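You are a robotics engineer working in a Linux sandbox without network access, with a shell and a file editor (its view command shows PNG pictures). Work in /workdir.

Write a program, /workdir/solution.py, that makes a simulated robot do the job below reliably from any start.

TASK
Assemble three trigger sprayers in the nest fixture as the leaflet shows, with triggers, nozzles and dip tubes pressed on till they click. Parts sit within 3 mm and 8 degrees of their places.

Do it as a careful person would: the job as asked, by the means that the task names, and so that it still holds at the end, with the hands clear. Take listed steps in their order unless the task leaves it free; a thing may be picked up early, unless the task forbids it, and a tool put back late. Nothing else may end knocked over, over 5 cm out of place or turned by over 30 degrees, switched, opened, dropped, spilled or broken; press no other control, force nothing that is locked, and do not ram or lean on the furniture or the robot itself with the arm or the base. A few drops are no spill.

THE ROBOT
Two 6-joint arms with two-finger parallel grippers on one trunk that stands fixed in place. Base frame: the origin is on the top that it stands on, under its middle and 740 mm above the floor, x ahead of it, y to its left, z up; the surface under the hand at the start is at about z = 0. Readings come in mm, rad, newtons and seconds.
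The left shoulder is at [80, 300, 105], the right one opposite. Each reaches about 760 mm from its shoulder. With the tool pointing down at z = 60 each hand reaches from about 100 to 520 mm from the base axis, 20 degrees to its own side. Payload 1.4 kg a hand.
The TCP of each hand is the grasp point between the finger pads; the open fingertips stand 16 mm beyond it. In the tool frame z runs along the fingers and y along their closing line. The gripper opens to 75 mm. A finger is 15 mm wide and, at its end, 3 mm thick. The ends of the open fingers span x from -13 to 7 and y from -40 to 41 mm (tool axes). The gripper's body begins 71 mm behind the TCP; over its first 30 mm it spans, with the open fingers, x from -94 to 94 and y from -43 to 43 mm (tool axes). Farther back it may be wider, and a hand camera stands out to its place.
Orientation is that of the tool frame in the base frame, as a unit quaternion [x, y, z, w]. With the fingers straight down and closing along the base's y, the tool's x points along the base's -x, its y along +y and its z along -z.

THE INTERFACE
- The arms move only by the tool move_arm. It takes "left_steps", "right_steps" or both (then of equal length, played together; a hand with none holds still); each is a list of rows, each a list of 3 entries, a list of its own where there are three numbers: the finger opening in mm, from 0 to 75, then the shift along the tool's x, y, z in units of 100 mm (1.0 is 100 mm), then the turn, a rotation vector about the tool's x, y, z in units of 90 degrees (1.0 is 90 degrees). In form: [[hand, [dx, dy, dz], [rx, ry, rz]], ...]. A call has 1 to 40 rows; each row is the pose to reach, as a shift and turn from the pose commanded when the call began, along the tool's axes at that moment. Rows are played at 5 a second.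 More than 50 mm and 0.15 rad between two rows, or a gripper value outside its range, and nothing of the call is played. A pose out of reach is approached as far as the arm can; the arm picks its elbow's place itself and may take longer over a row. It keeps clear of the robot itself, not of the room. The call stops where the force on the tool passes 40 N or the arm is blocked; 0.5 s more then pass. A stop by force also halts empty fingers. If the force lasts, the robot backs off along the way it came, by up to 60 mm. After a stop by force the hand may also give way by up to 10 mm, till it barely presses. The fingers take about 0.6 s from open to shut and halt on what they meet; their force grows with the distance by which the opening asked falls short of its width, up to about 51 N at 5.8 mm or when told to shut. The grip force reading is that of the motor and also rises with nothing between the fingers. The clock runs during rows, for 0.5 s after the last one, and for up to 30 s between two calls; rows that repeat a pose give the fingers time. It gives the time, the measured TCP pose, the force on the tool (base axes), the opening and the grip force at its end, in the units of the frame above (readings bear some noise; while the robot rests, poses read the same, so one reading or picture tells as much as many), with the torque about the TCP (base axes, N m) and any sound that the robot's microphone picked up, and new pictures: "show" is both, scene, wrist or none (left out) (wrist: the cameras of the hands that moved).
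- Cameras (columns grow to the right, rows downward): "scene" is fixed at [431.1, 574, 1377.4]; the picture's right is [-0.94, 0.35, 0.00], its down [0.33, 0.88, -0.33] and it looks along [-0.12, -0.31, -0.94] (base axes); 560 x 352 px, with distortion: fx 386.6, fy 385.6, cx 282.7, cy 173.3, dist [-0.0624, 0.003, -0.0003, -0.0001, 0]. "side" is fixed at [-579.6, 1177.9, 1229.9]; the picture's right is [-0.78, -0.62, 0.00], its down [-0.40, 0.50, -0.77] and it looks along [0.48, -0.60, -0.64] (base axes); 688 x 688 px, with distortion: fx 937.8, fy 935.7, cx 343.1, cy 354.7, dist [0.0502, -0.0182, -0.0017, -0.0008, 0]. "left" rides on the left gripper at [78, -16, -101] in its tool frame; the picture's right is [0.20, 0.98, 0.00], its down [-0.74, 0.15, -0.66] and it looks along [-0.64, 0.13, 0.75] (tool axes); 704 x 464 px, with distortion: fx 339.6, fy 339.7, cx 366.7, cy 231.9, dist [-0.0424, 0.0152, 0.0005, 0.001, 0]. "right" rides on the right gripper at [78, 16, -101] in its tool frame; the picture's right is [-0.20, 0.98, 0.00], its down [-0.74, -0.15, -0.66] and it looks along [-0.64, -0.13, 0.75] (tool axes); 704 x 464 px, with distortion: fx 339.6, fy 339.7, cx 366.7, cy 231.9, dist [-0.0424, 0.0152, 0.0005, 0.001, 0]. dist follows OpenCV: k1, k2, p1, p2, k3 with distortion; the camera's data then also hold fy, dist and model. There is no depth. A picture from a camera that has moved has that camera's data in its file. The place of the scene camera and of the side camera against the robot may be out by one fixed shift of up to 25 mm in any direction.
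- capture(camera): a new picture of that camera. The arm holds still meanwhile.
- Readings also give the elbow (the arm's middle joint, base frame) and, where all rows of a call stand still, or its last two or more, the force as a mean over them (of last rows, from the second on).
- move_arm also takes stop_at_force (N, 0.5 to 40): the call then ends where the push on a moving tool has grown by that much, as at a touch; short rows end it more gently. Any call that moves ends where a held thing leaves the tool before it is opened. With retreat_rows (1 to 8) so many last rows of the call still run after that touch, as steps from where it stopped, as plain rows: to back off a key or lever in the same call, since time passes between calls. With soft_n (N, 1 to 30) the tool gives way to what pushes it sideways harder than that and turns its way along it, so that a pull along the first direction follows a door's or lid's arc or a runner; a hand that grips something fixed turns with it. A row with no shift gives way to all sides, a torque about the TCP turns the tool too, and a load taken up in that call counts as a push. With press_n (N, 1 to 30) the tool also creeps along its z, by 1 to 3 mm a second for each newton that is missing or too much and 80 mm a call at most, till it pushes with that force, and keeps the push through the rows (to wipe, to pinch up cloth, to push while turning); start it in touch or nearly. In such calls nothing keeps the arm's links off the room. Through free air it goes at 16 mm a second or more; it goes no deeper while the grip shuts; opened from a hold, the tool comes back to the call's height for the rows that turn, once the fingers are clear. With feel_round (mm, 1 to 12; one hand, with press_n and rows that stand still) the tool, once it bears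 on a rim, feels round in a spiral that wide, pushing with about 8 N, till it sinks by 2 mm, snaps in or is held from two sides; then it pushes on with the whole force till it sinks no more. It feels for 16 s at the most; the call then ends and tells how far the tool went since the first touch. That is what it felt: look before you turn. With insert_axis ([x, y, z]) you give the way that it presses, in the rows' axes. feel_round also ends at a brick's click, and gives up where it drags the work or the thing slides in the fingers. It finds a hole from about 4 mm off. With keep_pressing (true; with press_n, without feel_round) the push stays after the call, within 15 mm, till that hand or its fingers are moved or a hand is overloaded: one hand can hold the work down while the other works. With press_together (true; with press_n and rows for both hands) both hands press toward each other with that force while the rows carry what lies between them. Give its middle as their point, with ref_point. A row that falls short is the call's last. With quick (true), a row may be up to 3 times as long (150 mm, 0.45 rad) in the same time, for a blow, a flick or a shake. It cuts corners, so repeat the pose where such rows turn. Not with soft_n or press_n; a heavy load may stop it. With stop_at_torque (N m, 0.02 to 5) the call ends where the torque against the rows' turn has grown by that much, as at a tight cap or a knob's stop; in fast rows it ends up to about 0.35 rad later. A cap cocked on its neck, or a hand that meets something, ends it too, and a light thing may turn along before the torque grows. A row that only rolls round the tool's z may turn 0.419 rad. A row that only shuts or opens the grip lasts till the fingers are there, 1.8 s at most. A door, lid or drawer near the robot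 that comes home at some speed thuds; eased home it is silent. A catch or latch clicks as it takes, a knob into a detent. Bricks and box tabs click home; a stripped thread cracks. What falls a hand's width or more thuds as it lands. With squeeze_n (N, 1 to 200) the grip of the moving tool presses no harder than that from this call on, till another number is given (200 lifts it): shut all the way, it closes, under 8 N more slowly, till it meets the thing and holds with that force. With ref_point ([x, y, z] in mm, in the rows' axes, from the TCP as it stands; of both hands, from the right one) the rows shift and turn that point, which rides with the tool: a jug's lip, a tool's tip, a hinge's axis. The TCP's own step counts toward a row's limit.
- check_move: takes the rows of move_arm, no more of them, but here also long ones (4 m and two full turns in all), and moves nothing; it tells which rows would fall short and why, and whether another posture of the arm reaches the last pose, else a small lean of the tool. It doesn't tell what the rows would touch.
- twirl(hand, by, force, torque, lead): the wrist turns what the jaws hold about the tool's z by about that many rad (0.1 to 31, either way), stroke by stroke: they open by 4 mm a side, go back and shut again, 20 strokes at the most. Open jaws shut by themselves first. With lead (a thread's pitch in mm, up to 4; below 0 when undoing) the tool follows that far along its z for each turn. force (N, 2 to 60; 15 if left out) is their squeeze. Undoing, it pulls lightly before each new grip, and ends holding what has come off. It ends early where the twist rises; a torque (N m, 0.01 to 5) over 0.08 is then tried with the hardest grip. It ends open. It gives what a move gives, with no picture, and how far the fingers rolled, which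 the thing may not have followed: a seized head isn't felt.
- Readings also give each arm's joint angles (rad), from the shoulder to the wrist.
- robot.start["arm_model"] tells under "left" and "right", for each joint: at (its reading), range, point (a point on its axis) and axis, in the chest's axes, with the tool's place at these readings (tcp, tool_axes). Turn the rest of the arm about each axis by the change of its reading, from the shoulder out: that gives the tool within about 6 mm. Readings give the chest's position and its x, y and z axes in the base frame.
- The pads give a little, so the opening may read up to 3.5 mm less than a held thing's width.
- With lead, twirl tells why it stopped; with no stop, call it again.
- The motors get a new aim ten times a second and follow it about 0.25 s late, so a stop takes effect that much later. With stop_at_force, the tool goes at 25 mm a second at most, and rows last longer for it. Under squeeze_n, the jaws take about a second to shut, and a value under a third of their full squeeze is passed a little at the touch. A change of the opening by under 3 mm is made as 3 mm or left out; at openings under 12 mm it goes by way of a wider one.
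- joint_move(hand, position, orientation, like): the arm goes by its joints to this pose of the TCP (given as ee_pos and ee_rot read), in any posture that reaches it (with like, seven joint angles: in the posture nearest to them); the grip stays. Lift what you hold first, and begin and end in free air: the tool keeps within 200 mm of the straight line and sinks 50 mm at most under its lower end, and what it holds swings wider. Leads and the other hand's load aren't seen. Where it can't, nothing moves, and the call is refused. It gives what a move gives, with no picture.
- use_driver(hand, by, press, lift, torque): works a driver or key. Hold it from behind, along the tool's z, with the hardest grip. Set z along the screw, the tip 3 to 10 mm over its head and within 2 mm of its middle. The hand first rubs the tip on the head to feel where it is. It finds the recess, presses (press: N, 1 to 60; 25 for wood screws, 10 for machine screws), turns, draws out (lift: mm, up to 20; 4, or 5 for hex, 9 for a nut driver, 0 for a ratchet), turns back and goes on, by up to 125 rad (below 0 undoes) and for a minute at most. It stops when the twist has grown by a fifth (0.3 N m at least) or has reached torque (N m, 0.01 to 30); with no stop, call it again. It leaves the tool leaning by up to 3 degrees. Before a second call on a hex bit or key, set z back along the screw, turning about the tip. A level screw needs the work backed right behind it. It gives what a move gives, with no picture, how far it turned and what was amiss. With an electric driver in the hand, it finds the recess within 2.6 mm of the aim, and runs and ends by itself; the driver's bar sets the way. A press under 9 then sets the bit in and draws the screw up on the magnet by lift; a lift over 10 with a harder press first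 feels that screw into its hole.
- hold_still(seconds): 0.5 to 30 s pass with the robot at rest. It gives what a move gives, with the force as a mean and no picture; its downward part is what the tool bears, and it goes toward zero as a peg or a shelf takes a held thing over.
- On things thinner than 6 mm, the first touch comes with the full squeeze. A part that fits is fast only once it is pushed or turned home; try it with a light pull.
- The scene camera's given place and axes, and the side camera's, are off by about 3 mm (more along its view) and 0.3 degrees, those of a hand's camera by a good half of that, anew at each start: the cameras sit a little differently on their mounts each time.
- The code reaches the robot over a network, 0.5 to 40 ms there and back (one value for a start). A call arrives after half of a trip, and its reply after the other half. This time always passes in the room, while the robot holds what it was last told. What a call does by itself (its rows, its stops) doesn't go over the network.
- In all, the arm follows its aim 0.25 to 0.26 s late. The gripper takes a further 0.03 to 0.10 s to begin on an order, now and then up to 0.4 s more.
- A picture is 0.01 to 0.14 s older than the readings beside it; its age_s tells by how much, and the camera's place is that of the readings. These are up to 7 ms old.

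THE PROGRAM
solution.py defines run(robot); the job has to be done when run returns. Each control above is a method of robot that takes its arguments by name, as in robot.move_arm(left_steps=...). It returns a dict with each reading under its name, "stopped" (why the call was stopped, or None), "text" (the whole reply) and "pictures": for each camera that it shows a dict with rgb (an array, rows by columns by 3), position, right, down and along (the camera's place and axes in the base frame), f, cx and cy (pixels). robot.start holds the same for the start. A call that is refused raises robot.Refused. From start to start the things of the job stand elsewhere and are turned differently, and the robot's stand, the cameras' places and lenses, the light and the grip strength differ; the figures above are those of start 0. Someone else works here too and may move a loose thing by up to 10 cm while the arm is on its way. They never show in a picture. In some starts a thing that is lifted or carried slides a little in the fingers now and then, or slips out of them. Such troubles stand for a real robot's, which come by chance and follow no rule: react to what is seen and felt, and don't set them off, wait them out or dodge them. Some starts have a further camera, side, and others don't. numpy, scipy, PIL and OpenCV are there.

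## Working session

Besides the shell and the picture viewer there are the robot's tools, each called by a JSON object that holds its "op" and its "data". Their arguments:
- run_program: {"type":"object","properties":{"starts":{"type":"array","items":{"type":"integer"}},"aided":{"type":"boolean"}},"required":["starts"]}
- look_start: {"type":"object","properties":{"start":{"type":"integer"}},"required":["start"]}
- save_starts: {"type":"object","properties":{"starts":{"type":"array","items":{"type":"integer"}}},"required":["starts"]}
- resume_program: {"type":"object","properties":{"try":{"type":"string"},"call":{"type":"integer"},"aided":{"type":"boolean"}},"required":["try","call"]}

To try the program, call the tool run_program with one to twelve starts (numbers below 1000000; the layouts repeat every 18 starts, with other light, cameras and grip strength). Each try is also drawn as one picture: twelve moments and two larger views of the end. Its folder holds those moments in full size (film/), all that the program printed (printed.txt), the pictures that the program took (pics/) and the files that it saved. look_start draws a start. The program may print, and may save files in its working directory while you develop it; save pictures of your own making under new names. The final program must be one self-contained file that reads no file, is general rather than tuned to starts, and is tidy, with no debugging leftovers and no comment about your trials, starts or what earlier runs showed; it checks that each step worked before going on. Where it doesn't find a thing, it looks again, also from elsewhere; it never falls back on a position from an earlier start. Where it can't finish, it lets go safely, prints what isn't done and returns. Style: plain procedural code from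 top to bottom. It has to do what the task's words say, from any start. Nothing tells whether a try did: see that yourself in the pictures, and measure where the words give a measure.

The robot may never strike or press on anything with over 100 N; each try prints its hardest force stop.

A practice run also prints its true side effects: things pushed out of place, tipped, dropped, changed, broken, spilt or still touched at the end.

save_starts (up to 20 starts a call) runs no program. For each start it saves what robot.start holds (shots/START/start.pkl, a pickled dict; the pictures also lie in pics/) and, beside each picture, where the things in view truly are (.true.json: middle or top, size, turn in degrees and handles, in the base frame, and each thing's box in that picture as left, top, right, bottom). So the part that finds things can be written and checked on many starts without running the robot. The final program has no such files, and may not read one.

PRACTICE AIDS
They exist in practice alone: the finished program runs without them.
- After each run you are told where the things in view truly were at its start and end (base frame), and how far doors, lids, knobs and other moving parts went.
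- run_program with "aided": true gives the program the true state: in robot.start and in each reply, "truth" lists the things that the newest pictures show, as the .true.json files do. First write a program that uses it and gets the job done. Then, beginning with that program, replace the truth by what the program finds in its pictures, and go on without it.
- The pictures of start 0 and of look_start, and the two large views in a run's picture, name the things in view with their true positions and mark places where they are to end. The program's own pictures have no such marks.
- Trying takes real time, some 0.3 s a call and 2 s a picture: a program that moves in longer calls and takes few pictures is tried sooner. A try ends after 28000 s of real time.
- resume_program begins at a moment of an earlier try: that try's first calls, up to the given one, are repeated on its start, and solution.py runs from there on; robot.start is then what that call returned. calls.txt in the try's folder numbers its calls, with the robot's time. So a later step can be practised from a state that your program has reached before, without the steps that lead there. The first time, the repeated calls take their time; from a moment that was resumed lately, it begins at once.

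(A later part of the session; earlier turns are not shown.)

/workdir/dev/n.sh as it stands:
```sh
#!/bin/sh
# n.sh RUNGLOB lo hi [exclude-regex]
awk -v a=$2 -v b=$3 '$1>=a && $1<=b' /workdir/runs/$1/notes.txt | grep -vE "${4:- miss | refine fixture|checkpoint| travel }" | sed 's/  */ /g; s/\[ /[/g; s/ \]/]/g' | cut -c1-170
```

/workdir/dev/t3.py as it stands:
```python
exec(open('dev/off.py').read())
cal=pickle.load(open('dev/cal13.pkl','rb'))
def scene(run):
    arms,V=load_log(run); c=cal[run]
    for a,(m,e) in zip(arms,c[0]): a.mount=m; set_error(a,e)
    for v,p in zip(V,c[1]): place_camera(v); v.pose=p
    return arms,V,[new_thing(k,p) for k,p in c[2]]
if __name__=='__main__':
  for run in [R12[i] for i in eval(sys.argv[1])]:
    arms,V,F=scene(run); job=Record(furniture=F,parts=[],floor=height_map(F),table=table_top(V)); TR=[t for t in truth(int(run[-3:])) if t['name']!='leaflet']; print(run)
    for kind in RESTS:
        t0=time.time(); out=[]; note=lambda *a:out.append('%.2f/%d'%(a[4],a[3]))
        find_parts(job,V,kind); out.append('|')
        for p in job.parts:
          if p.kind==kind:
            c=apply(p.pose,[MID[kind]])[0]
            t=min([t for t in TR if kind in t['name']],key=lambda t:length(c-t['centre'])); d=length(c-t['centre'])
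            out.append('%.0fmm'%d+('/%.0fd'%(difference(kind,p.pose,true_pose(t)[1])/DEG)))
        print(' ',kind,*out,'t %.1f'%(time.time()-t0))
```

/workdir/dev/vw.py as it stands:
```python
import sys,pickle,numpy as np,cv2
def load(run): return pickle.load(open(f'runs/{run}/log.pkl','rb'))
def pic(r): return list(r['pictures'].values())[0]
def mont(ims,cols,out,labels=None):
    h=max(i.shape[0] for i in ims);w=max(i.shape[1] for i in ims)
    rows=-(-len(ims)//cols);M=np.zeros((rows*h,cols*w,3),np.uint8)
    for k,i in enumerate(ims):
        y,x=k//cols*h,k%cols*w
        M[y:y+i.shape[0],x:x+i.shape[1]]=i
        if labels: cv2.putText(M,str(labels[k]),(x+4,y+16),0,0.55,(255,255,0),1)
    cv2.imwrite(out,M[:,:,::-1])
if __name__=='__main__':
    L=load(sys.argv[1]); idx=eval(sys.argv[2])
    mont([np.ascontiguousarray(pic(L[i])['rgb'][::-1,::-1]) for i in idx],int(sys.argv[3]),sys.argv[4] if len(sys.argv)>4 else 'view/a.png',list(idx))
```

```bash
cd /workdir && cat src/a_geom.py src/d_see.py
```

```text
"""Assemble three trigger sprayers in the nest fixture.

The hand cameras find the fixture, the trays and the loose parts by fitting edge
models to their pictures; the same fits calibrate the arms. Each part is then
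picked, turned or passed on by way of the table where need be, lined up with its
seat by sight, pressed home and checked. Lengths are in mm, angles in rad, and a
pose is a 4 x 4 matrix.
"""
from types import SimpleNamespace as Record

import cv2
import numpy as np
from scipy.spatial import ConvexHull
from scipy.spatial.transform import Rotation

DEG = np.pi / 180
X, Y, Z = 0, 1, 2


# ---------------------------------------------------------------- poses

def turn(axis, angle):
    """Poses that turn by the given angles about one of the three axes."""
    angle = np.asarray(angle, float)
    i, j = (axis + 1) % 3, (axis + 2) % 3
    T = np.zeros(angle.shape + (4, 4)) + np.eye(4)
    T[..., i, i] = T[..., j, j] = np.cos(angle)
    T[..., j, i] = np.sin(angle)
    T[..., i, j] = -np.sin(angle)
    return T


def shift(x=0.0, y=0.0, z=0.0):
    T = np.zeros(np.broadcast(x, y, z).shape + (4, 4)) + np.eye(4)
    T[..., X, 3], T[..., Y, 3], T[..., Z, 3] = x, y, z
    return T


def inv(T):
    out = T.copy()
    out[..., :3, :3] = np.swapaxes(T[..., :3, :3], -1, -2)
    out[..., :3, 3:] = -out[..., :3, :3] @ T[..., :3, 3:]
    return out


def apply(T, points):
    return np.asarray(points) @ np.swapaxes(T[..., :3, :3], -1, -2) + T[..., None, :3, 3]


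def length(v):
    return np.linalg.norm(v, axis=-1)


def unit(v):
    return v / np.maximum(length(v), 1e-9)[..., None]


def spin(twist):
    """Poses that turn by the given rotation vectors."""
    twist = np.asarray(twist, float)
    angle = length(twist)[..., None, None]
    K = np.zeros(twist.shape[:-1] + (4, 4))
    K[..., (Z, X, Y), (Y, Z, X)] = unit(twist)
    K = K - np.swapaxes(K, -1, -2)
    return np.eye(4) + np.sin(angle) * K + (1 - np.cos(angle)) * K @ K


def nudge(T, step):
    """T shifted by step[:3] and turned about its own origin by step[3:]."""
    step = np.asarray(step, float)
    out = spin(step[..., 3:]) @ T
    out[..., :3, 3] = T[..., :3, 3] + step[..., :3]
    return out


def angle_between(A, B):
    return np.arccos(np.clip(((A * B)[..., :3, :3].sum((-1, -2)) - 1) / 2, -1, 1))


def gap(A, B):
    """The step that nudges B onto A."""
    R = A[..., :3, :3] @ np.swapaxes(B[..., :3, :3], -1, -2)
    axis = (R - np.swapaxes(R, -1, -2))[..., (Z, X, Y), (Y, Z, X)]
    angle = np.arctan2(length(axis), np.trace(R, axis1=-2, axis2=-1) - 1)
    return np.concatenate([(A - B)[..., :3, 3], unit(axis) * angle[..., None]], -1)


def spread(mm, rad):
    return np.repeat([mm, rad], 3)


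# ---------------------------------------------------------------- pictures

BLUR = 0.25                     # pixels by which a whole outline may seem to swell or shrink


def new_thing(kind, pose, mm=10.0, rad=0.2):
    """A thing's pose is fitted about its home, to which it is held as firmly as told."""
    return Record(kind=kind, shape=SHAPES[kind], pose=pose, home=pose, nest=None, level=False,
                  cleared=False, firm=np.diag(spread(mm, rad) ** -2.0), by_colour="finger" not in kind)


def fingers_at(tool, width):
    return [new_thing(kind, tool @ shift(y=side * width / 2), 1e-3, 1e-5)
            for kind, side in (("finger+", 1), ("finger-", -1))]


def camera_pose(raw):
    T = shift(*raw["position"])
    T[:3, :3] = Rotation.from_matrix(
        np.transpose([raw["right"], raw["down"], raw["along"]])).as_matrix()
    return T


def colour_maps(rgb, clear):
    """How much each pixel looks like each material, judged against the table's blue."""
    logs = np.log(cv2.GaussianBlur(rgb.astype(np.float32), (0, 0), 1.1) + 8)
    samples = logs[clear][::7]
    hue = 2 * samples[:, 0] - 1.4 * samples[:, 1] - 0.6 * samples[:, 2]
    table = samples[hue < np.percentile(hue, 3) + 0.16]
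    red, green, blue = np.moveaxis(logs - np.median(table, 0), 2, 0)
    warm, tint = red - blue, (red + blue) / 2 - green

    def ramp(values, low, high):
        return np.clip((values - low) / (high - low), 0, 1)

    solid = ramp(warm + 2.5 * tint, 0.08, 0.28)
    pale = ramp(tint, 0.02, 0.045) * ramp(green - warm, -0.7, -0.5)
    cream = ramp(warm - 3 * tint, 0.34, 0.44) * ramp(green, -0.8, -0.5)
    light = solid * ramp(tint, 0.2, 0.12) * np.max([pale, cream, ramp(green, 0.15, 0.35)], 0)
    maps = {"solid": solid, "violet": ramp(tint, 0.12, 0.36), "light": light}
    return {name: (255 * values).astype(np.uint8) for name, values in maps.items()}


def new_view(arm, raw):
    smooth = cv2.GaussianBlur(raw["rgb"].astype(np.float32), (0, 0), 0.7)
    gx = cv2.Scharr(smooth, cv2.CV_32F, 1, 0).astype(np.int16)
    gy = cv2.Scharr(smooth, cv2.CV_32F, 0, 1).astype(np.int16)
    view = Record(arm=arm, q=arm.q, width=arm.width, terms=error_terms(arm, arm.q, arm.way),
                  rgb=raw["rgb"], gx=gx, gy=gy, grain=max(np.median(length(gx[::4, ::4])), 12.0),
                  size=np.array(raw["rgb"].shape[1::-1]), centre=np.array([raw["cx"], raw["cy"]]),
                  focal=np.array([raw["f"], raw.get("fy", raw["f"])]),
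                  lens=np.array(raw.get("dist", np.zeros(5)), float))
    place_camera(view)
    view.clear = ~silhouette(view, own_fingers(view), 4)
    view.clear[int(CLEAR_ROWS * view.size[1]):] = False
    view.colours = colour_maps(view.rgb, view.clear)
    return view


def cameras_at(arm, views, errors):
    """Where the arm's model has the views' cameras, for each row of errors."""
    q = np.array([view.q + errors @ view.terms.T for view in views])
    return base_pose(arm, errors) @ tool_at(arm, q) @ arm.mount


def place_camera(view):
    arm = view.arm
    view.pose = view.home = hand_at(arm, view.q + view.terms @ arm.error) @ arm.mount
    J = jacobian(arm, view.q, view.home[:3, 3])
    view.firm = np.linalg.inv(J @ J.T * 0.0012 ** 2 + np.diag(spread(0.2, 0.0007) ** 2))


def project(view, points):
    """Pixels of points that are given in the camera's frame."""
    z = np.maximum(points[..., Z], 1.0)
    x, y = np.clip(points[..., X] / z, -1.6, 1.6), np.clip(points[..., Y] / z, -1.6, 1.6)
    k1, k2, p1, p2, k3 = view.lens
    r = x * x + y * y
    gain = 1 + r * (k1 + r * (k2 + r * k3)) + 2 * (p1 * y + p2 * x)
    return np.stack([x * gain + p2 * r, y * gain + p1 * r], -1) * view.focal + view.centre


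def pixels(view, points):
    return project(view, apply(inv(view.pose), points))


def rays(view, spots):
    K = np.diag([*view.focal, 1.0])
    K[:2, 2] = view.centre
    flat = cv2.undistortPoints(np.array(spots, float).reshape(-1, 1, 2), K, view.lens)[:, 0]
    return unit(np.column_stack([flat, np.ones(len(flat))]))


def value_at(image, spots):
    """The image's values at the given pixels; zero outside it."""
    u, v = np.rint(spots[..., 0]).astype(int), np.rint(spots[..., 1]).astype(int)
    inside = (u >= 0) & (u < image.shape[1]) & (v >= 0) & (v < image.shape[0])
    return image[v * inside, u * inside] * inside


def silhouette(view, things, grow=0):
    mask = np.zeros(view.size[::-1], np.uint8)
    for thing in things:
        for solid in thing.shape.solids:
            points = apply(inv(view.pose) @ thing.pose, solid)
            if len(points) <= 16:
                points = np.linspace(points, points[:, None], 9).reshape(-1, 3)
            points = points[np.abs(points[:, :2]).max(1) < 1.6 * points[:, Z]]
            if len(points):
                outline = cv2.convexHull(np.rint(16 * project(view, points)).astype(np.int32))
                cv2.fillConvexPoly(mask, outline, 1, cv2.LINE_8, 4)
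    return cv2.dilate(mask, None, iterations=grow) > 0


def own_fingers(view):
    return fingers_at(view.pose @ inv(view.arm.mount), view.width)


def hidden(thing, eye, points, slack):
    """Which points lie behind the thing, shrunk by slack, as seen from the eye."""
    back = inv(thing.pose)
    eye = apply(back, [eye])[0]
    lines = apply(back, points) - eye
    out = np.zeros(len(points), bool)
    centre = thing.shape.middle - eye
    nearest = lines * np.clip(lines @ centre / (lines ** 2).sum(1), 0, 1)[:, None]
    near = np.flatnonzero(length(nearest - centre) < thing.shape.radius + 2)
    for planes in thing.shape.planes if len(near) else ():
        rate = lines[near] @ planes[:, :3].T
        rate[np.abs(rate) < 1e-9] = 1e-9
        t = -(planes[:, :3] @ eye + planes[:, 3] + slack) / rate
        out[near] |= np.where(rate < 0, t, 0).max(1) < np.where(rate > 0, t, 1).min(1).clip(max=1)
    return out


def facing(view, thing):
    """How squarely the two faces beside each edge sample look at the camera."""
    form = thing.shape
    toward = unit((inv(thing.pose) @ view.pose)[:3, 3] - form.points)
    return (toward * form.n1).sum(1), (toward * form.n2).sum(1)


def visible_edges(view, thing, others):
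    """Indices of the thing's edge samples that should show in the picture."""
    form = thing.shape
    a, b = facing(view, thing)
    index = np.flatnonzero((a * b < 0) | (form.sharp & (np.minimum(a, b) > 0.12)))
    spots = pixels(view, apply(thing.pose, form.points[index]))
    index = index[((spots > 3) & (spots < view.size * [1, CLEAR_ROWS] - 4)).all(1)]
    for other in [thing] + [o for o in others if o is not thing]:
        if len(index):
            points = apply(thing.pose, form.points[index])
            index = index[~hidden(other, view.pose[:3, 3], points, 0.15)]
    return index


def find_edges(view, thing, others, scope):
    """The picture's strongest edges within scope pixels of each visible edge sample.

    A wide search goes by the outline of the thing's colour alone, which is never ambiguous.
    """
    form = thing.shape
    index = visible_edges(view, thing, others)
    wide = scope > 3.5 and thing.by_colour
    if wide and len(index):
        eye = view.pose[:3, 3]
        beside = apply(thing.pose, form.points[index] + 0.8 * (form.n1 + form.n2)[index])
        behind = beside + 300 * unit(beside - eye)
        alike = [o for o in [thing, *others] if o.kind in VIOLET or thing.kind not in VIOLET]
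        index = index[~np.any([hidden(o, eye, behind, 0) for o in alike], 0)]
    if len(index) < 10:
        return None
    spots = pixels(view, apply(thing.pose, form.points[index]))
    ahead = pixels(view, apply(thing.pose, (form.points + form.along)[index])) - spots
    along = unit(ahead)
    across = along[:, ::-1] * [-1, 1]
    offsets = np.arange(-scope - 0.5, scope + 0.6, 0.5)
    probe = (spots[:, None] + offsets[:, None] * across[:, None]).astype(np.float32)
    beyond = pixels(view, apply(thing.pose, (form.points + form.n1 + form.n2)[index])) - spots
    side = np.sign((across * beyond).sum(1))
    if wide:
        outward = (across * side[:, None])[:, None]
        colour = view.colours["violet" if thing.kind in VIOLET else "solid"]
        power = sum(share * cv2.remap(colour, (probe + far * outward).astype(np.float32), None,
                                      cv2.INTER_LINEAR, borderMode=cv2.BORDER_REPLICATE)
                    for far, share in ((-2, 1.0), (-0.7, 1.0), (0.7, -1.0), (2, -1.0), (4, -0.5)))
        power, skew, grain = np.maximum(power, 0), 0, 35
    else:
        gx, gy = (cv2.remap(g, probe, None, cv2.INTER_CUBIC) for g in (view.gx, view.gy))
        rise = gx * across[:, 0, None, None] + gy * across[:, 1, None, None]
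        skew = length(gx * along[:, 0, None, None] + gy * along[:, 1, None, None])[:, 1:-1]
        power, grain = length(rise) * (rise.sum(2) * form.shade[index, None] >= 0), view.grain
    left, mid, right = power[:, :-2], power[:, 1:-1], power[:, 2:]
    peaks = np.where((mid >= left) & (mid > right) & (skew < 0.5 * mid), mid, 0)
    offsets = offsets[1:-1] + 0.25 * (left - right) / np.minimum(left - 2 * mid + right, -1e-6)
    best = np.argsort(-peaks, 1)[:, :3]
    peaks, offsets = np.take_along_axis(peaks, best, 1), np.take_along_axis(offsets, best, 1)
    peaks = peaks * (peaks > np.maximum(2.2 * grain, 0.3 * peaks[:, :1]))
    span = np.minimum(length(ahead) / 3, 1)
    return Record(view=view, thing=thing, index=index, spots=spots, across=across, span=span,
                  offsets=np.where(peaks > 0, offsets, 1e3),
                  outline=side * (np.prod(facing(view, thing), 0)[index] < 0),
                  weights=span[:, None] * peaks ** 2 / (peaks ** 2 + (7 * grain) ** 2))


def edge_misses(found):
    """For each sample: pixels to the nearest edge, its weight, and the slope in space."""
    view = found.view
    points = apply(found.thing.pose, found.thing.shape.points[found.index])
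    seen = apply(inv(view.pose), points)
    misses = ((project(view, seen) - found.spots) * found.across).sum(1)[:, None] - found.offsets
    pick = np.arange(len(points)), np.abs(misses).argmin(1)
    flat = found.across * view.focal / seen[:, Z:]
    slope = np.column_stack([flat, -(flat * seen[:, :2]).sum(1) / seen[:, Z]])
    return misses[pick], found.weights[pick], slope @ view.pose[:3, :3].T, points


def in_sight(view, thing):
    x, y, z = apply(inv(view.pose) @ thing.pose, [thing.shape.middle])[0]
    size = thing.shape.radius
    return (abs(x) < 1.2 * z + 1.6 * size and -0.8 * z - 1.3 * size < y < 0.45 * z + 1.1 * size
            and length([x, y, z]) < 500 + size)


def all_edges(views, things, others, scope):
    found = []
    for view in views:
        around = list({id(t): t for t in [*things, *others] if in_sight(view, t)}.values())
        around += own_fingers(view)
        found += [find_edges(view, t, around, scope) for t in things if in_sight(view, t)]
    return [f for f in found if f]


def adjust(views, things, scopes, others=(), arms=(), steady=False):
    """Fit the things' poses to the pictures, with the given arms' errors and the cameras' poses.

    Steady cameras stay where they are.
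    """
    nodes = [*views, *things]
    slot = {id(node): np.arange(6) + 6 * k for k, node in enumerate(nodes)}
    count = len(ERROR_MEAN)
    slot.update({id(arm): np.arange(count) + 6 * len(nodes) + count * k
                 for k, arm in enumerate(arms)})
    size = 6 * len(nodes) + count * len(arms)
    before = [view.pose for view in views]
    for scope in scopes:
        edges = all_edges(views, things, others, scope)
        for scale in (scope / 2, scope / 3, scope / 4):
            terms, slopes = [], {}
            for arm in arms:
                terms.append((slot[id(arm)], np.eye(count), (arm.error - ERROR_MEAN) / ERROR_SPREAD))
                own = [view for view in views if view.arm is arm]
                trials = arm.error + 0.01 * ERROR_SPREAD * np.eye(count + 1, count, -1)
                for view, cameras in zip(own, cameras_at(arm, own, trials)):
                    view.home = cameras[0]
                    slopes[id(view)] = gap(cameras[1:], cameras[0]).T / 0.01
            for k, node in enumerate(nodes):
                columns, J = slot[id(node)], np.eye(6)
                if id(node) in slopes:
                    columns = np.concatenate([columns, slot[id(node.arm)]])
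                    J = np.hstack([J, -slopes[id(node)]])
                root = np.linalg.cholesky(node.firm).T
                home = before[k] if steady and k < len(views) else node.home
                terms.append((columns, root @ J, root @ gap(node.pose, home)))
            for found in edges:
                miss, weight, slope, points = edge_misses(found)
                weight = weight / (1 + (miss / scale) ** 2) ** 2
                root = np.sqrt(weight * 30 / (30 + weight.sum())) / max(0.4 * scale, 0.25)
                J = np.hstack([slope, np.cross(points - found.thing.pose[:3, 3], slope),
                               -slope, -np.cross(points - found.view.pose[:3, 3], slope)])
                rows = np.column_stack([J, miss]) * root[:, None]
                swell = BLUR * found.outline * root + 1e-9
                rows -= np.outer(swell, swell @ rows) * (1 - (1 + swell @ swell) ** -0.5) / (
                    swell @ swell)
                terms.append((np.concatenate([slot[id(found.thing)], slot[id(found.view)]]),
                              rows[:, :-1], rows[:, -1]))
            H, b = np.zeros((size, size)), np.zeros(size)
            for columns, J, miss in terms:
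                H[np.ix_(columns, columns)] += J.T @ J
                b[columns] += J.T @ miss
            step = -np.linalg.solve(H, b)
            for node in nodes:
                node.pose = nudge(node.pose, step[slot[id(node)]])
            for arm in arms:
                set_error(arm, arm.error + ERROR_SPREAD * step[slot[id(arm)]])
    for view, pose in zip(views, before if steady else ()):
        view.pose = pose


def edge_share(views, thing, others=()):
    """The share of the thing's visible edges that the pictures bear out, and how many show."""
    hits = total = 0.0
    for found in all_edges(views, [thing], others, 1.5):
        hits += found.span @ (np.abs(found.offsets).min(1) < 0.9)
        total += found.span.sum()
    return hits / max(total, 1e-9), total


# ---------------------------------------------------------------- calibration

def fit_mount(arm, views):
    """Find how the camera sits on the hand from the outlines of its own fingers."""
    given = arm.mount
    firm = np.diag(spread(4, 0.003) ** -2.0)
    for scope in (14, 9, 5, 3, 2):
        edges = []
        for view in views:
            local = Record(**{**vars(view), "pose": arm.mount})
            fingers = fingers_at(np.eye(4), view.width)
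            edges += [find_edges(local, finger, fingers, scope) for finger in fingers]
        for scale in (scope / 2, scope / 3, scope / 4):
            H, b = firm.copy(), firm @ gap(arm.mount, given)
            for found in filter(None, edges):
                found.view.pose = arm.mount
                miss, weight, slope, points = edge_misses(found)
                weight = weight / (1 + (miss / scale) ** 2) ** 2 / (2 * scale) ** 2
                J = -np.hstack([slope, np.cross(points - arm.mount[:3, 3], slope)])
                H += J.T @ (J * weight[:, None])
                b += J.T @ (miss * weight)
            arm.mount = nudge(arm.mount, -np.linalg.solve(H, b))


def rough_calibration(arm, views):
    """Find the joint offsets at which the lines of sight to matched features meet."""
    sift = cv2.SIFT_create(900, contrastThreshold=0.015)
    features = []
    for view in views:
        clear = cv2.erode(view.clear.astype(np.uint8), None, iterations=6)
        keys, looks = sift.detectAndCompute(view.rgb, clear)
        features.append((rays(view, [k.pt for k in keys]), looks) if len(keys) > 8 else None)
    pairs = []
    for i, j in zip(*np.triu_indices(len(views), 1)):
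        if features[i] and features[j]:
            matches = cv2.BFMatcher().knnMatch(features[i][1], features[j][1], 2)
            matches = [m for m, second in matches if m.distance < 0.75 * second.distance]
            pairs += [(i, j, *features[i][0][m.queryIdx], *features[j][0][m.trainIdx],
                       min(1, 20 / len(matches))) for m in matches]
    if len(pairs) < 40:
        return
    pairs = np.array(pairs)
    first, second = pairs[:, :2].astype(int).T
    for scale in np.geomspace(0.06, 0.002, 24):
        trials = arm.error + 0.01 * ERROR_SPREAD * np.eye(7, len(ERROR_MEAN), -1)
        cameras = cameras_at(arm, views, trials)
        a = np.einsum("nkij,nj->kni", cameras[first, :, :3, :3], pairs[:, 2:5])
        b = np.einsum("nkij,nj->kni", cameras[second, :, :3, :3], pairs[:, 5:8])
        base = np.swapaxes(unit(cameras[second, :, :3, 3] - cameras[first, :, :3, 3]), 0, 1)
        misses = (np.cross(a, base) * b).sum(2) / np.hypot(
            length(np.cross(a, base)), length(np.cross(b, base)) + 1e-6)
        J = (misses[1:] - misses[0]) / 0.01
        weight = pairs[:, 8] / (1 + (misses[0] / scale) ** 2) ** 2 / (2 * scale) ** 2
        step = np.zeros(len(ERROR_MEAN))
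        step[:6] = np.linalg.solve(J * weight @ J.T + np.eye(6), J @ (misses[0] * weight)
                                   + ((arm.error - ERROR_MEAN) / ERROR_SPREAD)[:6])
        set_error(arm, arm.error - step * ERROR_SPREAD)
    for view in views:
        place_camera(view)
```

```bash
cd /workdir && dev/n.sh 020_start20 0 2000 ' miss | refine |checkpoint| travel | in | REPLY None .\Wstops|candidate|racked| held | belief| press | ease | body | result | grip ' | head -80
```

```text
43 stock ['stand', 'leaflet', 'parts tray', 'fixture', 'rack', 'body tray'] [0, 0, 0, 0, 0]
144 PLAN piston [466. -106.7 0.] left 1.45 False
157 SLID
157 PUT ASIDE
165 PLAN piston [495.7 34.8 0.1] left 1.56 False
183 FED piston (0, 0) 15.34 [-2.6 0.9 8.8]
183 RETRY
191 FED piston (0, 0) 14.71 [-4.6 0. 7.5]
191 RETRY
202 FED piston (1.4, 0) 4.77 [-5.8 0.2 7.5]
207 PLAN piston [160.6 -0.8 0.] left 1.83 False
228 FED piston (0, 0) 2.99 [-2.9 1. 4.3]
233 PLAN piston [181.3 150.3 0.4] left 2.98 False
254 FED piston (0, 0) 2.39 [-0.3 0.2 1.4]
259 PLAN trigger [111.6 -139.3 4.8] left 11.17 False
262 REPLY None ["left hand out of reach, approached as far as the arm can: row 2 (row 2: the arm would meet the robot's body; short by 5.0 mm and 0.0 rad)"]
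262 FAILED PICK False
263 PLAN trigger [526.7 -164.9 4.7] right 16.60 True
283 PLAN trigger [149.2 -72.3 4.6] left 3.20 False
297 FORGET trigger [367.5 146. 0.]
299 PLAN trigger [110.8 -139.8 4.8] right 19.15 True
319 PLAN trigger [223.6 109.1 4.6] left 3.50 False
344 FED trigger (0, 0) 0.92 [-0.5 0.4 1.]
347 REPLY None ['heard: snap']
354 PLAN trigger [352.5 107.2 14.2] right 27.61 True
374 PLAN trigger [202.4 109.1 8.3] left 11.79 False
377 FORGET trigger [207.2 120.7 0.]
377 PLAN trigger [208.8 120.8 14.1] left 30.21 True
390 FORGET trigger [286.7 171. 0.]
392 PLAN trigger [316.4 146.7 14.2] left 28.79 True
411 PLAN trigger [222.9 124.4 8.3] left 12.73 False
435 FED trigger (0, 0) 1.69 [-1.1 1.1 3.]
439 REPLY None ['heard: snap']
446 MAKE ROOM trigger [488.8 131.1 4.6] inf
446 PLAN trigger [488.8 131.1 4.6] left inf False
446 PLAN nozzle [314.8 -112.7 8.2] left 2.66 False
466 FED nozzle (0, 0) 1.65 [0.1 -0.8 0.8]
468 REPLY None ['heard: snap']
474 PLAN nozzle [281.2 -158. 8.2] left 5.68 False
494 FED nozzle (0, 0) 0.25 [0.7 0.3 1.3]
496 REPLY None ['heard: snap']
502 PLAN tube [338.7 435.4 20.5] left 6.39 False
521 FED tube (0, 0) 0.86 [-1.9 0.5 0.3]
526 REPLY None ['heard: snap']
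528 REPLY None ['heard: pop']
528 REGRIP -2.29
529 REPLY None ['heard: snap']
538 PLAN tube [338.7 483.4 20.4] left 6.69 False
557 FED tube (0, 0) 0.99 [-2.1 0.9 -0.6]
565 REGRIP -2.17
578 REGRIP -2.44
591 RETRY
592 PUT ASIDE
600 PLAN tube [342.2 58.1 6.9] left 10.93 False
602 PLAN tube [342.7 63.4 6.9] left 11.03 False
621 FED tube (0, 0) 6.94 [-2.5 0.5 0.3]
621 RETRY
630 FED tube (0, 0) 1.11 [-5.2 0.5 2.7]
635 REPLY None ['heard: snap']
```

```bash
cd /workdir && cat dev/t6.py dev/off.py | head -120; ls runs/020_start20 | head -20; ls runs | tail -12; cat /tmp/d.py
```

```text
"""plans on the surveyed scenes"""
__name__='x'
exec(open('dev/t3.py').read())
def scene_job(run):
    f='/tmp/job%s.pkl'%run[-3:]
    if not os.path.exists(f):
        arms,V,F=scene(run); job=Record(furniture=F,parts=[],floor=height_map(F),table=table_top(V),arms=arms)
        for kind in RESTS: find_parts(job,V,kind)
        pickle.dump(job,open(f,'wb'))
    job=pickle.load(open(f,'rb')); job.fixture=[t for t in job.furniture if t.kind=='fixture'][0]
    for a in job.arms: a.failures=[]
    for p in job.parts: p.cleared=False
    return job
def rehearse(job):
    for kind in SEATS:
        out=[]; t0=time.time()
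        for it in range(14):
            nests=open_nests(job,kind); loose=[p for p in job.parts if p.kind==kind and p.nest is None]
            if not loose or not nests: break
            plan=(kind=='body' and clear_nests(job)) or next_move(job,loose,nests); p=plan.part
            if plan.cost>1e6: out.append('NOPLAN %s'%[q.pose[:3,3].round() for q in loose]); break
            T=p.pose@plan.alike@plan.grip; lean=lambda T:'%d'%np.degrees(np.arcsin(-T[2,0]))+('/%d'%np.degrees(np.arcsin(T[2,1])) if abs(T[2,1])>.1 else '')
            if not plan.nests: out.append('ASIDE(%s@%d,%d)'%(p.kind,*p.pose[:2,3])); p.pose=free_places(job,obstacles(job,p),p.kind)[0]@RESTS[p.kind][0]; p.cleared=True
            elif plan.put: p.pose=plan.put.part; out.append('%s%.0f(%s>%s)'%(plan.arm.name[0],plan.cost,lean(T),lean(plan.put.tool)))
            else:
                c=seat_costs(job,obstacles(job,p),plan.arm,kind,nests,grip_table([(plan.grip,plan.width,0)])); i,j,_=np.unravel_index(c.argmin(),c.shape)
                p.nest=nests[i]; p.pose=seat_pose(job,kind,p.nest); out.append('%s%.0f'%(plan.arm.name[0].upper(),plan.cost)+('*' if kind=='tube' and apply(plan.grip,[(0,0,TIP)])[0,0]>-14.4 else ''))
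        for n in open_nests(job,kind): q=new_thing(kind,seat_pose(job,kind,n)); q.nest=n; job.parts.append(q); out.append('MISSING')
        print(kind[:3],*out,'t%.0f'%(time.time()-t0),end=' | ')
    print()
for i in eval(sys.argv[1]):
    job=scene_job(R12[i]); print('s%d'%(int(R12[i][-3:])%18),end=' '); rehearse(job)
"""offline helpers around src/*"""
import sys,glob,pickle,time,os; sys.path.insert(0,'/workdir/dev')
for f in sorted(glob.glob('/workdir/src/*.py')): exec(compile(open(f).read(),f,'exec'))
from vw import mont
from mock import truth
np.set_printoptions(linewidth=200,suppress=True,precision=2)
RUNS=sorted(glob.glob('/workdir/runs/011_*'))
def nominal(s):
    T=shift(77.6,-16*s,-101.5); T[:3,:3]=Rotation.from_matrix(np.array([[.2*s,.98,0],[-.74,.15*s,-.66],[-.64,.13*s,.75]]).T).as_matrix(); return nudge(T,[0,0,0,0,0,-.0035*s])
def load_views(run):
    L=pickle.load(open(run+'/log.pkl','rb'))
    arms={n:Record(name=n,side=s,error=ERROR_MEAN.copy(),mount=nominal(s),trim=np.eye(4),table_colour=np.log([88,113,143])) for n,s in(('left',1),('right',-1))}; V=[]
    for a in arms.values(): a.first=np.array([0.003,0.435,1.272,1.429,1.56,0.0]); a.first_terms=error_terms(a,a.first,np.zeros(6)); set_error(a,ERROR_MEAN)
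    for r in L:
        a=arms[r['h']]; a.q,a.way,a.width=r['q'],r['way'],r['w']; V.append(new_view(a,r['raw']))
    return list(arms.values()),V
def overlay(v,things,size=500,pad=15,gamma=.7,crop=None,dots=True):
    U=[pixels(v,apply(t.pose,t.shape.points[visible_edges(v,t,list(things)+own_fingers(v))])) for t in things]
    A=np.array([[0,0],v.size]) if crop is None else pixels(v,np.vstack([apply(t.pose,t.shape.corners) for t in crop])).clip(0,v.size)
    if crop is None: pad=0
    lo,hi=A.min(0)-pad,A.max(0)+pad; s=size/(hi-lo).max()
    im=cv2.warpAffine(v.rgb,np.array([[-s,0,s*hi[0]],[0,-s,s*hi[1]]]),tuple(((hi-lo)*s).astype(int).tolist()),flags=cv2.INTER_CUBIC)
    im=((im/255.)**gamma*255).astype(np.uint8)
    if dots:
      for k,u in enumerate(U):
        for x,y in (hi-u)*s: cv2.circle(im,(int(x*16),int(y*16)),8,[(255,0,0),(0,255,0),(255,255,0),(255,0,255)][k%4],-1,cv2.LINE_AA,4)
    return im
def mosaic(V,x0=-80,x1=720,y0=-450,y1=780,s=1.,z=0,T=np.eye(4)):
    Yg,Xg=np.meshgrid(np.arange(y1,y0,-1/s),np.arange(x1,x0,-1/s)); P=apply(T,np.stack([Xg,Yg,Xg*0+z],-1))
    acc=0;W=1e-12
    for v in V:
        uv=pixels(v,P); m=~silhouette(v,own_fingers(v),5); m[360:]=0; d=v.pose[:3,3]-P
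        w=value_at(m,uv)*(d[...,2]/length(d)*200/length(d))**6
        acc=acc+cv2.remap(v.rgb,uv.astype(np.float32),None,cv2.INTER_LINEAR)*w[...,None]; W=W+w
    return ((acc/W[...,None]/255)**.7*255).astype(np.uint8)
def calibrated(run,f='dev/cal1.pkl'):
    arms,V=load_views(run); c=pickle.load(open('/workdir/'+f,'rb'))[run]
    for a,(m,e) in zip(arms,c[0]): a.mount=m; set_error(a,e)
    for v,p in zip(V,c[1]): place_camera(v); v.pose=p
    return arms,V,c[2]
def ticks(im,x0,x1,y0,y1,s):
    im=im.copy()
    for x in range(int(x0)//20*20+20,int(x1),20): cv2.putText(im,'-%d'%x,(0,int((x1-x)*s)+4),0,0.35,(255,255,0),1)
    for y in range(int(y0)//20*20+20,int(y1),20): cv2.putText(im,'|%d'%y,(int((y1-y)*s)-1,10),0,0.35,(255,255,0),1)
    return im
note=lambda *a:None
from scipy.spatial import cKDTree
def param_step(kind,build,th,scenes,reach,fixed=(),prior=.3):
    """scenes: list of (views, things of this kind, others)"""
    keys=[k for k in th if k not in fixed]; S=SHAPES[kind]
    def d(k):
        P=build(**{**th,k:th[k]+1e-4}).points; D=(P[cKDTree(P).query(S.points)[1]]-S.points)/1e-4; D[length(D)>300]=0; return D
    dP=np.stack([d(k) for k in keys],2); n=len(keys); HH=np.eye(n)*prior; bb=np.zeros(n)
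    for V,T,O in scenes:
        nodes=V+T; sl={id(x):n+6*i+np.arange(6) for i,x in enumerate(nodes)}; H=np.zeros((n+6*len(nodes),)*2); b=np.zeros(len(H))
        for x in nodes: c=sl[id(x)]; H[np.ix_(c,c)]+=x.firm; b[c]+=x.firm@gap(x.pose,x.home)
        for f in all_edges(V,T,O,reach):
            m,w,g,P=edge_misses(f); w=w/(1+(m/(reach/2.5))**2)**2
            J=np.hstack([np.einsum('ni,nik->nk',g@f.thing.pose[:3,:3],dP[f.index]),g,np.cross(P-f.thing.pose[:3,3],g),-g,-np.cross(P-f.view.pose[:3,3],g)]); c=np.r_[np.arange(n),sl[id(f.thing)],sl[id(f.view)]]
            H[np.ix_(c,c)]+=J.T@(J*w[:,None]); b[c]+=J.T@(m*w)
        K=np.linalg.solve(H[n:,n:],H[n:,:n]); HH+=H[:n,:n]-H[:n,n:]@K; bb+=b[:n]-K.T@b[n:]
    for k,v in zip(keys,-np.linalg.solve(HH,bb)): th[k]=round(float(th[k]+v),3)
    SHAPES[kind]=build(**th)
    for V,T,O in scenes:
        for t in T: t.shape=SHAPES[kind]
MID=dict(body=[-10.5,0,35.1],trigger=[-14.7,0,13],nozzle=[0,0,8],piston=[0,0,10],tube=[-54.3,0,0])
def true_pose(t):
    k=t['name'].split()[-1]; R=turn(Z,(t['yaw']+90)*DEG)@turn(Y,0 if k=='tube' else -t['tilt']*DEG)
    return k,shift(*t['centre'])@R@shift(*-np.array(MID[k]))
def true_things(run):
    T={}
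    for t in truth(int(run.split('start')[-1]))+sum([r['truth'] or [] for r in pickle.load(open(run+'/log.pkl','rb'))],[]): T[t['name'],tuple(t['centre'])]=t
    return [t for t in T.values() if t['name']!='leaflet']
def plain_things(run):
    out=[]
    for t in true_things(run):
        k,T=true_pose(t)
        if k=='tube' or t['tilt'] in(0,27,33):
            if k!='tube': low=apply(T,SHAPES[k].corners)[:,2].min(); T=shift(z=(8 if low>5 else 0)-low)@T
            out.append(new_thing(k,T,.3,.01)); out[-1].firm[2,2]=100
    return out
def load_log(run):
    start,L=pickle.load(open(run+'/log.pkl','rb')); arms={n:new_arm(n,s,start) for n,s in(('left',1),('right',-1))}; V=[]
    for n,k,r in L:
        if n=='move_arm':
            a=arms['left' if 'left_steps' in k else 'right']; b=a.q; take_readings(a,r); a.way=np.clip(a.way+(a.q-b)/.002,-1,1)
        if n=='capture': V.append(new_view(arms[k['camera']],r['pictures'][k['camera']]))
    return list(arms.values()),V
calls.txt
film
film.png
log.pkl
notes.txt
pics
printed.txt
solution.py
017_start22
018_start20
018_start21
018_start22
019_start21
019_start22
020_start20
020_start22
020_start23
020_start26
020_start27
020_start34
import sys; sys.path.insert(0,'/workdir/dev')
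from off import *
ims=[]; R=[]
for run in sorted(glob.glob('/workdir/runs/020_*')):
    n0,L,CK,IMS=pickle.load(open(run+'/log.pkl','rb'))
    N=[l.split() for l in open(run+'/notes.txt')]; calls={int(l[0]) for l in N if l[1:2]==['belief'] or l[1:3]==['result','piston']}&{m[0] for m in IMS if m[1]=='piston'}
    V,_=run_views(os.path.basename(run),calls)
    for c,(v,TT) in V.items():
        tp=[p for k,p in TT if k=='piston'][0]; m=apply(tp,[MID['piston']])[0]
        T=[t for t in L[c-1-n0][2]['truth'] if 'piston' in t['name'] and length(np.array(t['centre'])-m)<4]
        if not T: continue
        toward=unit(v.pose[:3,3]-m); cs=toward@tp[:3,2]; z=20 if cs>0 else 0
        g=v.rgb.astype(np.float32).mean(2)
        f=lambda r:np.median(cv2.remap(g,pixels(v,apply(tp,ring(0,0,z,r,count=12)))[None].astype(np.float32),None,cv2.INTER_LINEAR))
        R.append((T[0]['tilt'],abs(cs),f(0.8)/f(3.1),f(3.1),m[2]>40))
        if T[0]['tilt']>45 or len(R)%6==0:
            u=pixels(v,m[None])[0]; im=cv2.warpAffine(v.rgb,np.array([[-2.,0,2*u[0]+60],[0,-2,2*u[1]+60]]),(120,120),flags=cv2.INTER_CUBIC); cv2.putText(im,'t%d %.2f'%(R[-1][0],R[-1][2]),(2,12),0,.45,(255,255,0)); ims.append(im)
R=np.array(R); print('up  ',np.sort(R[(R[:,0]<20)&(R[:,4]==0),2])); print('seat',np.sort(R[(R[:,0]<20)&(R[:,4]==1),2])); print('down',np.sort(R[R[:,0]>160,2])); print('side',R[abs(R[:,0]-90)<20][:,1:3].tolist())
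ims+=[ims[0]*0]*(-len(ims)%8); cv2.imwrite('view/a.png',np.vstack([np.hstack(ims[i:i+8]) for i in range(0,len(ims),8)])[:,:,::-1])
```

```bash
cd /workdir && cat src/b_models.py
```

```text
# ---------------------------------------------------------------- shapes

def rect(x0, x1, y0, y1, z):
    return [(x0, y0, z), (x1, y0, z), (x1, y1, z), (x0, y1, z)]


def square(x, y, half, z):
    return rect(x - half, x + half, y - half, y + half, z)


def box(x0, x1, y0, y1, z0, z1):
    return rect(x0, x1, y0, y1, z0) + rect(x0, x1, y0, y1, z1)


def ring(x, y, z, radius, axis=Z, count=24):
    angles = np.arange(count) * 2 * np.pi / count
    return [(x + a, y + b, z) if axis == Z else (x, y + a, z + b)
            for a, b in zip(radius * np.sin(angles), radius * np.cos(angles))]


def depth_in(planes, points):
    return -(points @ planes[:, :3].T + planes[:, 3]).max(-1)


def shape(solids, marks=(), step=1.5, bulk=(), most=200):
    """A union of convex solids, with points sampled along its edges.

    A mark is an outline drawn on a face: (corners, the face's normal, shade), where
    the shade is 1 if it is darker inside, -1 if lighter and 0 if either. Bulk is
    roughly known: it takes room and hides things, but gives no edges.
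    """
    solids = [np.array(s, float) for s in [*solids, *bulk]]
    hulls = [ConvexHull(s) for s in solids]
    planes = [h.equations[np.unique(h.equations.round(3) + 0.0, axis=0, return_index=True)[1]]
              for h in hulls]
    edges = []
    for k, hull in enumerate(hulls[:len(hulls) - len(bulk)]):
        for i, corners in enumerate(hull.points[hull.simplices]):
            for c, j in enumerate(hull.neighbors[i]):
                n1, n2 = hull.equations[i, :3], hull.equations[j, :3]
                if j > i and n1 @ n2 < 0.9995:
                    edges.append((corners[c - 1], corners[c - 2], n1, n2, n1 @ n2 < 0.94, k, 0))
    for corners, normal, shade in marks:
        A = np.array(corners, float)
        sense = np.sign(np.cross(A[1] - A[0], A[2] - A[1]) @ normal)
        edges += [(a, b, normal, normal, True, -1, shade * sense)
                  for a, b in zip(A, np.roll(A, -1, 0))]
    rows = []
    for a, b, n1, n2, *rest in edges:
        count = min(max(1, round(length(b - a) / step)), most)
        rows += [(*(a + (b - a) * (i + 0.5) / count), *(b - a) / count, *n1, *n2, *rest)
                 for i in range(count)]
    rows = np.array(rows)
    P, N1, N2, owner = rows[:, :3], rows[:, 6:9], rows[:, 9:12], rows[:, 13]

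    def filled(points):
        return np.any([(depth_in(p, points) > 0) & (owner != k) for k, p in enumerate(planes)], 0)

    keep = ~(filled(P + 0.1 * N1 - 0.02 * N2) & filled(P + 0.1 * N2 - 0.02 * N1))
    for A, B in ((N1, N2), (N2, N1)):
        beyond = P + 0.3 * unit(B - A * (A * B).sum(1, keepdims=True))
        keep &= ~filled(beyond - 0.12 * A) | filled(beyond + 0.12 * A)
    rows = rows[keep | (owner < 0)]
    corners = np.vstack(solids)
    middle = (corners.min(0) + corners.max(0)) / 2
    return Record(solids=solids, planes=planes, corners=corners, middle=middle,
                  radius=length(corners - middle).max(), points=rows[:, :3], along=rows[:, 3:6],
                  n1=rows[:, 6:9], n2=rows[:, 9:12], sharp=rows[:, 12] > 0, mark=rows[:, 13] < 0,
                  shade=rows[:, 14])


TIP = 15.5                      # the fingertips' place along the tool's z
FINGER = np.array([             # z, back, front, inner face, outer face
    [TIP, -5.95, 6.1, -0.09, 2.85], [-11.1, -29.1, 6.1, 0.75, 7.65],
    [-42, -57, 6.5, 2.83, 20.3], [-52, -68, 6.6, 3.5, 23.5], [-70, -94, 6.6, 3.5, 23.5]])


def finger_shape(side):
    levels = [rect(back, front, side * inner, side * outer, z)
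              for z, back, front, inner, outer in FINGER]
    form = shape([a + b for a, b in zip(levels, levels[1:])])
    form.sharp[:] = False
    form.n1[form.points[:, Z] < -41] = 0
    return form


NEST_PITCH, PLATE = 85.0, 16.0


def pockets(pitch, floor):
    solids = []
    for y in (-pitch, 0, pitch):
        near, far = y - 21.55, y + 21.55
        solids += [box(-34.4, -15.8, near, far, floor, floor + 14),
                   box(27.2, 36, near, far, floor, floor + 33.7)
                   + rect(30.2, 36, near, far, floor + 37.7)]
        solids += [box(-15.8, 27.2, y + s * 14.63, y + s * 21.55, floor, floor + 14.8)
                   + rect(-15.8, 27.2, y + s * 16.6, y + s * 21.55, floor + 16.8) for s in (-1, 1)]
    return solids


def plate(x, y, top, bevel):
    return (box(-x, x, -y, y, bevel, top - bevel)
            + box(bevel - x, x - bevel, bevel - y, y - bevel, 0, top))


def fixture_shape():
    bolts = [ring(x, y, PLATE, 6, count=6) + ring(x, y, PLATE + 3.4, 6, count=6)
             for x in (-36.5, 36.5) for y in (-128, 128)]
    return shape([plate(48.55, 140.05, PLATE, 2.1)] + pockets(NEST_PITCH, PLATE) + bolts, step=3)


def lathe(axis, x, z, *steps):
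    """A round solid from pairs of (place along the axis, radius)."""
    return sum((ring(x, 0, at, r) if axis == Z else ring(at, 0, z, r, X) for at, r in steps), [])


def body_tray_shape():
    return shape([plate(44.2, 102, 6, 1.5)], step=3, bulk=[
        box(*span, y - 24, y + 24, 6, top)
        for y in (-66, 0, 66) for span, top in (((-36, 26), 23.5), ((26, 38), 44.5))])


def rack_shape():
    return shape([plate(58, 75, 6, 1.2)] + [box(x - 2.8, x + 2.8, y - 7.8, y + 7.8, 6, 21.5)
                                            for x in (-34.8, 34.8) for y in (-48, 0, 48)], step=3)


def parts_tray_shape():
    solids = [plate(85, 100, 8, 1.7)]
    for y in (-62, 0, 62):
        solids += [lathe(Z, 60, 0, (8, 2.9), (12, 2.9)) + np.array([0, y, 0]),
                   box(7.5, 16.5, y - 4.5, y + 4.5, 8, 17), box(-68.6, -51.4, y - 8.6, y + 8.6, 8, 12),
                   box(-8.3, -5.7, y - 5.7, y + 5.7, 8, 16.3)]
    return shape(solids, step=3)


def leaflet_shape():
    """The leaning card, from the middle of its lower edge."""
    return shape([rect(0, 3, -210, 210, 1) + rect(148, 151, -210, 210, 265),
                  box(0, 192, -210, 210, 0, 1)], step=6)


def stand_shape():
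    """The robot's mast and the feet of its arms."""
    return shape([lathe(Z, 0, 0, (0, 50), (38, 50))], bulk=[
        box(-40, 35, -32, 32, 38, 90), rect(-40, 25, -25, 25, 90) + rect(-150, -60, -25, 25, 400),
        *[box(25, 95, y - 100, y + 100, 0, 1.5) for y in (-300, 300)],
        *[ring(60, y, 0, 36) + ring(66, y, 140, 46) for y in (-300, 300)]])


POST, BORE, COLLAR = 3.57, -14.46, 30.0     # a body's x of post and bore, and z of its collar


def body_shape():
    solids = [rect(-10.9, 16.3, -10, 10, 0) + rect(-11.9, 17.3, -13.5, 13.5, 4)
              + box(-18, 20.96, -13.5, 13.5, 7.5, 33.7),
              rect(-6.1, 20.96, -13.5, 13.5, 33.7) + rect(-5.2, 17.07, -11.57, 11.57, 46.9),
              square(POST, 0, 4.95, 46.9) + square(POST, 0, 4.95, 58.3)
              + square(POST, 0, 3.56, 59.8),
              lathe(Z, POST, 0, (59.8, 3.6), (68.3, 3.6), (70.25, 2.55)),
              lathe(Z, BORE, 0, (33.7, 7.22), (49.15, 7.22)),
              lathe(X, 0, COLLAR, (-41.9, 14.0), (-41.1, 15.42), (-25.35, 15.42))]
    return shape(solids, [(ring(BORE, 0, 49.15, 5.02), (0, 0, 1), 1),
                          (ring(-41.9, 0, COLLAR, 3.6, X), (-1, 0, 0), 1)],
                 bulk=[box(-25.35, -18, -5.5, 5.5, 23, 35)])


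def piston_shape():
    return shape([lathe(Z, 0, 0, (0, 3.3), (1.6, 4.9), (19.2, 4.9), (20, 4.15))],
                 [(ring(0, 0, 20.3, 2, count=12), (0, 0, 1), 1)], 1.0)


def trigger_shape():
    ribs = [[(x, y, z) for y in (-8.33, 8.33) for z in heights] for x, heights in zip(
        np.linspace(-8.33, -37.55, 5),
        ((8.3, 12.28), (8.66, 11.5), (10.34, 13.5), (14.5, 17.7), (21.4, 25)))]
    hub = square(0, 0, 8.33, 0) + square(0, 0, 8.33, 12.28)
    return shape([hub] + [a + b for a, b in zip(ribs, ribs[1:])],
                 [(square(0, 0, 5.22, 12.28), (0, 0, 1), 0), (square(0, 0, 6.4, 0), (0, 0, -1), 0)],
                 1.2)


def nozzle_shape():
    return shape([square(0, 0, 8.5, 0) + square(0, 0, 8.5, 13.14) + square(0, 0, 6.6, 15.63)],
                 [(ring(0, 0, 15.7, 2.96), (0, 0, 1), -1), (square(0, 0, 4.8, 0), (0, 0, -1), 1)], 1.0)


def tube_shape():
    return shape([lathe(X, 0, 0, (-108.5, 1.0), (-106, 2.03), (-21.3, 2.03)),
                  lathe(X, 0, 0, (-21.3, 3.0), (-19.8, 5.98), (-8.5, 5.98)),
                  lathe(X, 0, 0, (-8.5, 3.2), (-1.2, 3.2), (0, 2.2))], most=24)


VIOLET = ("trigger", "nozzle")
TRAYS = ("parts tray", "rack", "body tray")
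CLEAR_ROWS = 0.78               # the gripper's body fills a hand picture below this share

SHAPES = {"finger+": finger_shape(1), "finger-": finger_shape(-1), "fixture": fixture_shape(),
          "body": body_shape(), "piston": piston_shape(), "trigger": trigger_shape(),
          "nozzle": nozzle_shape(), "tube": tube_shape(), "body tray": body_tray_shape(),
          "rack": rack_shape(), "parts tray": parts_tray_shape(), "leaflet": leaflet_shape(),
          "stand": stand_shape()}
```

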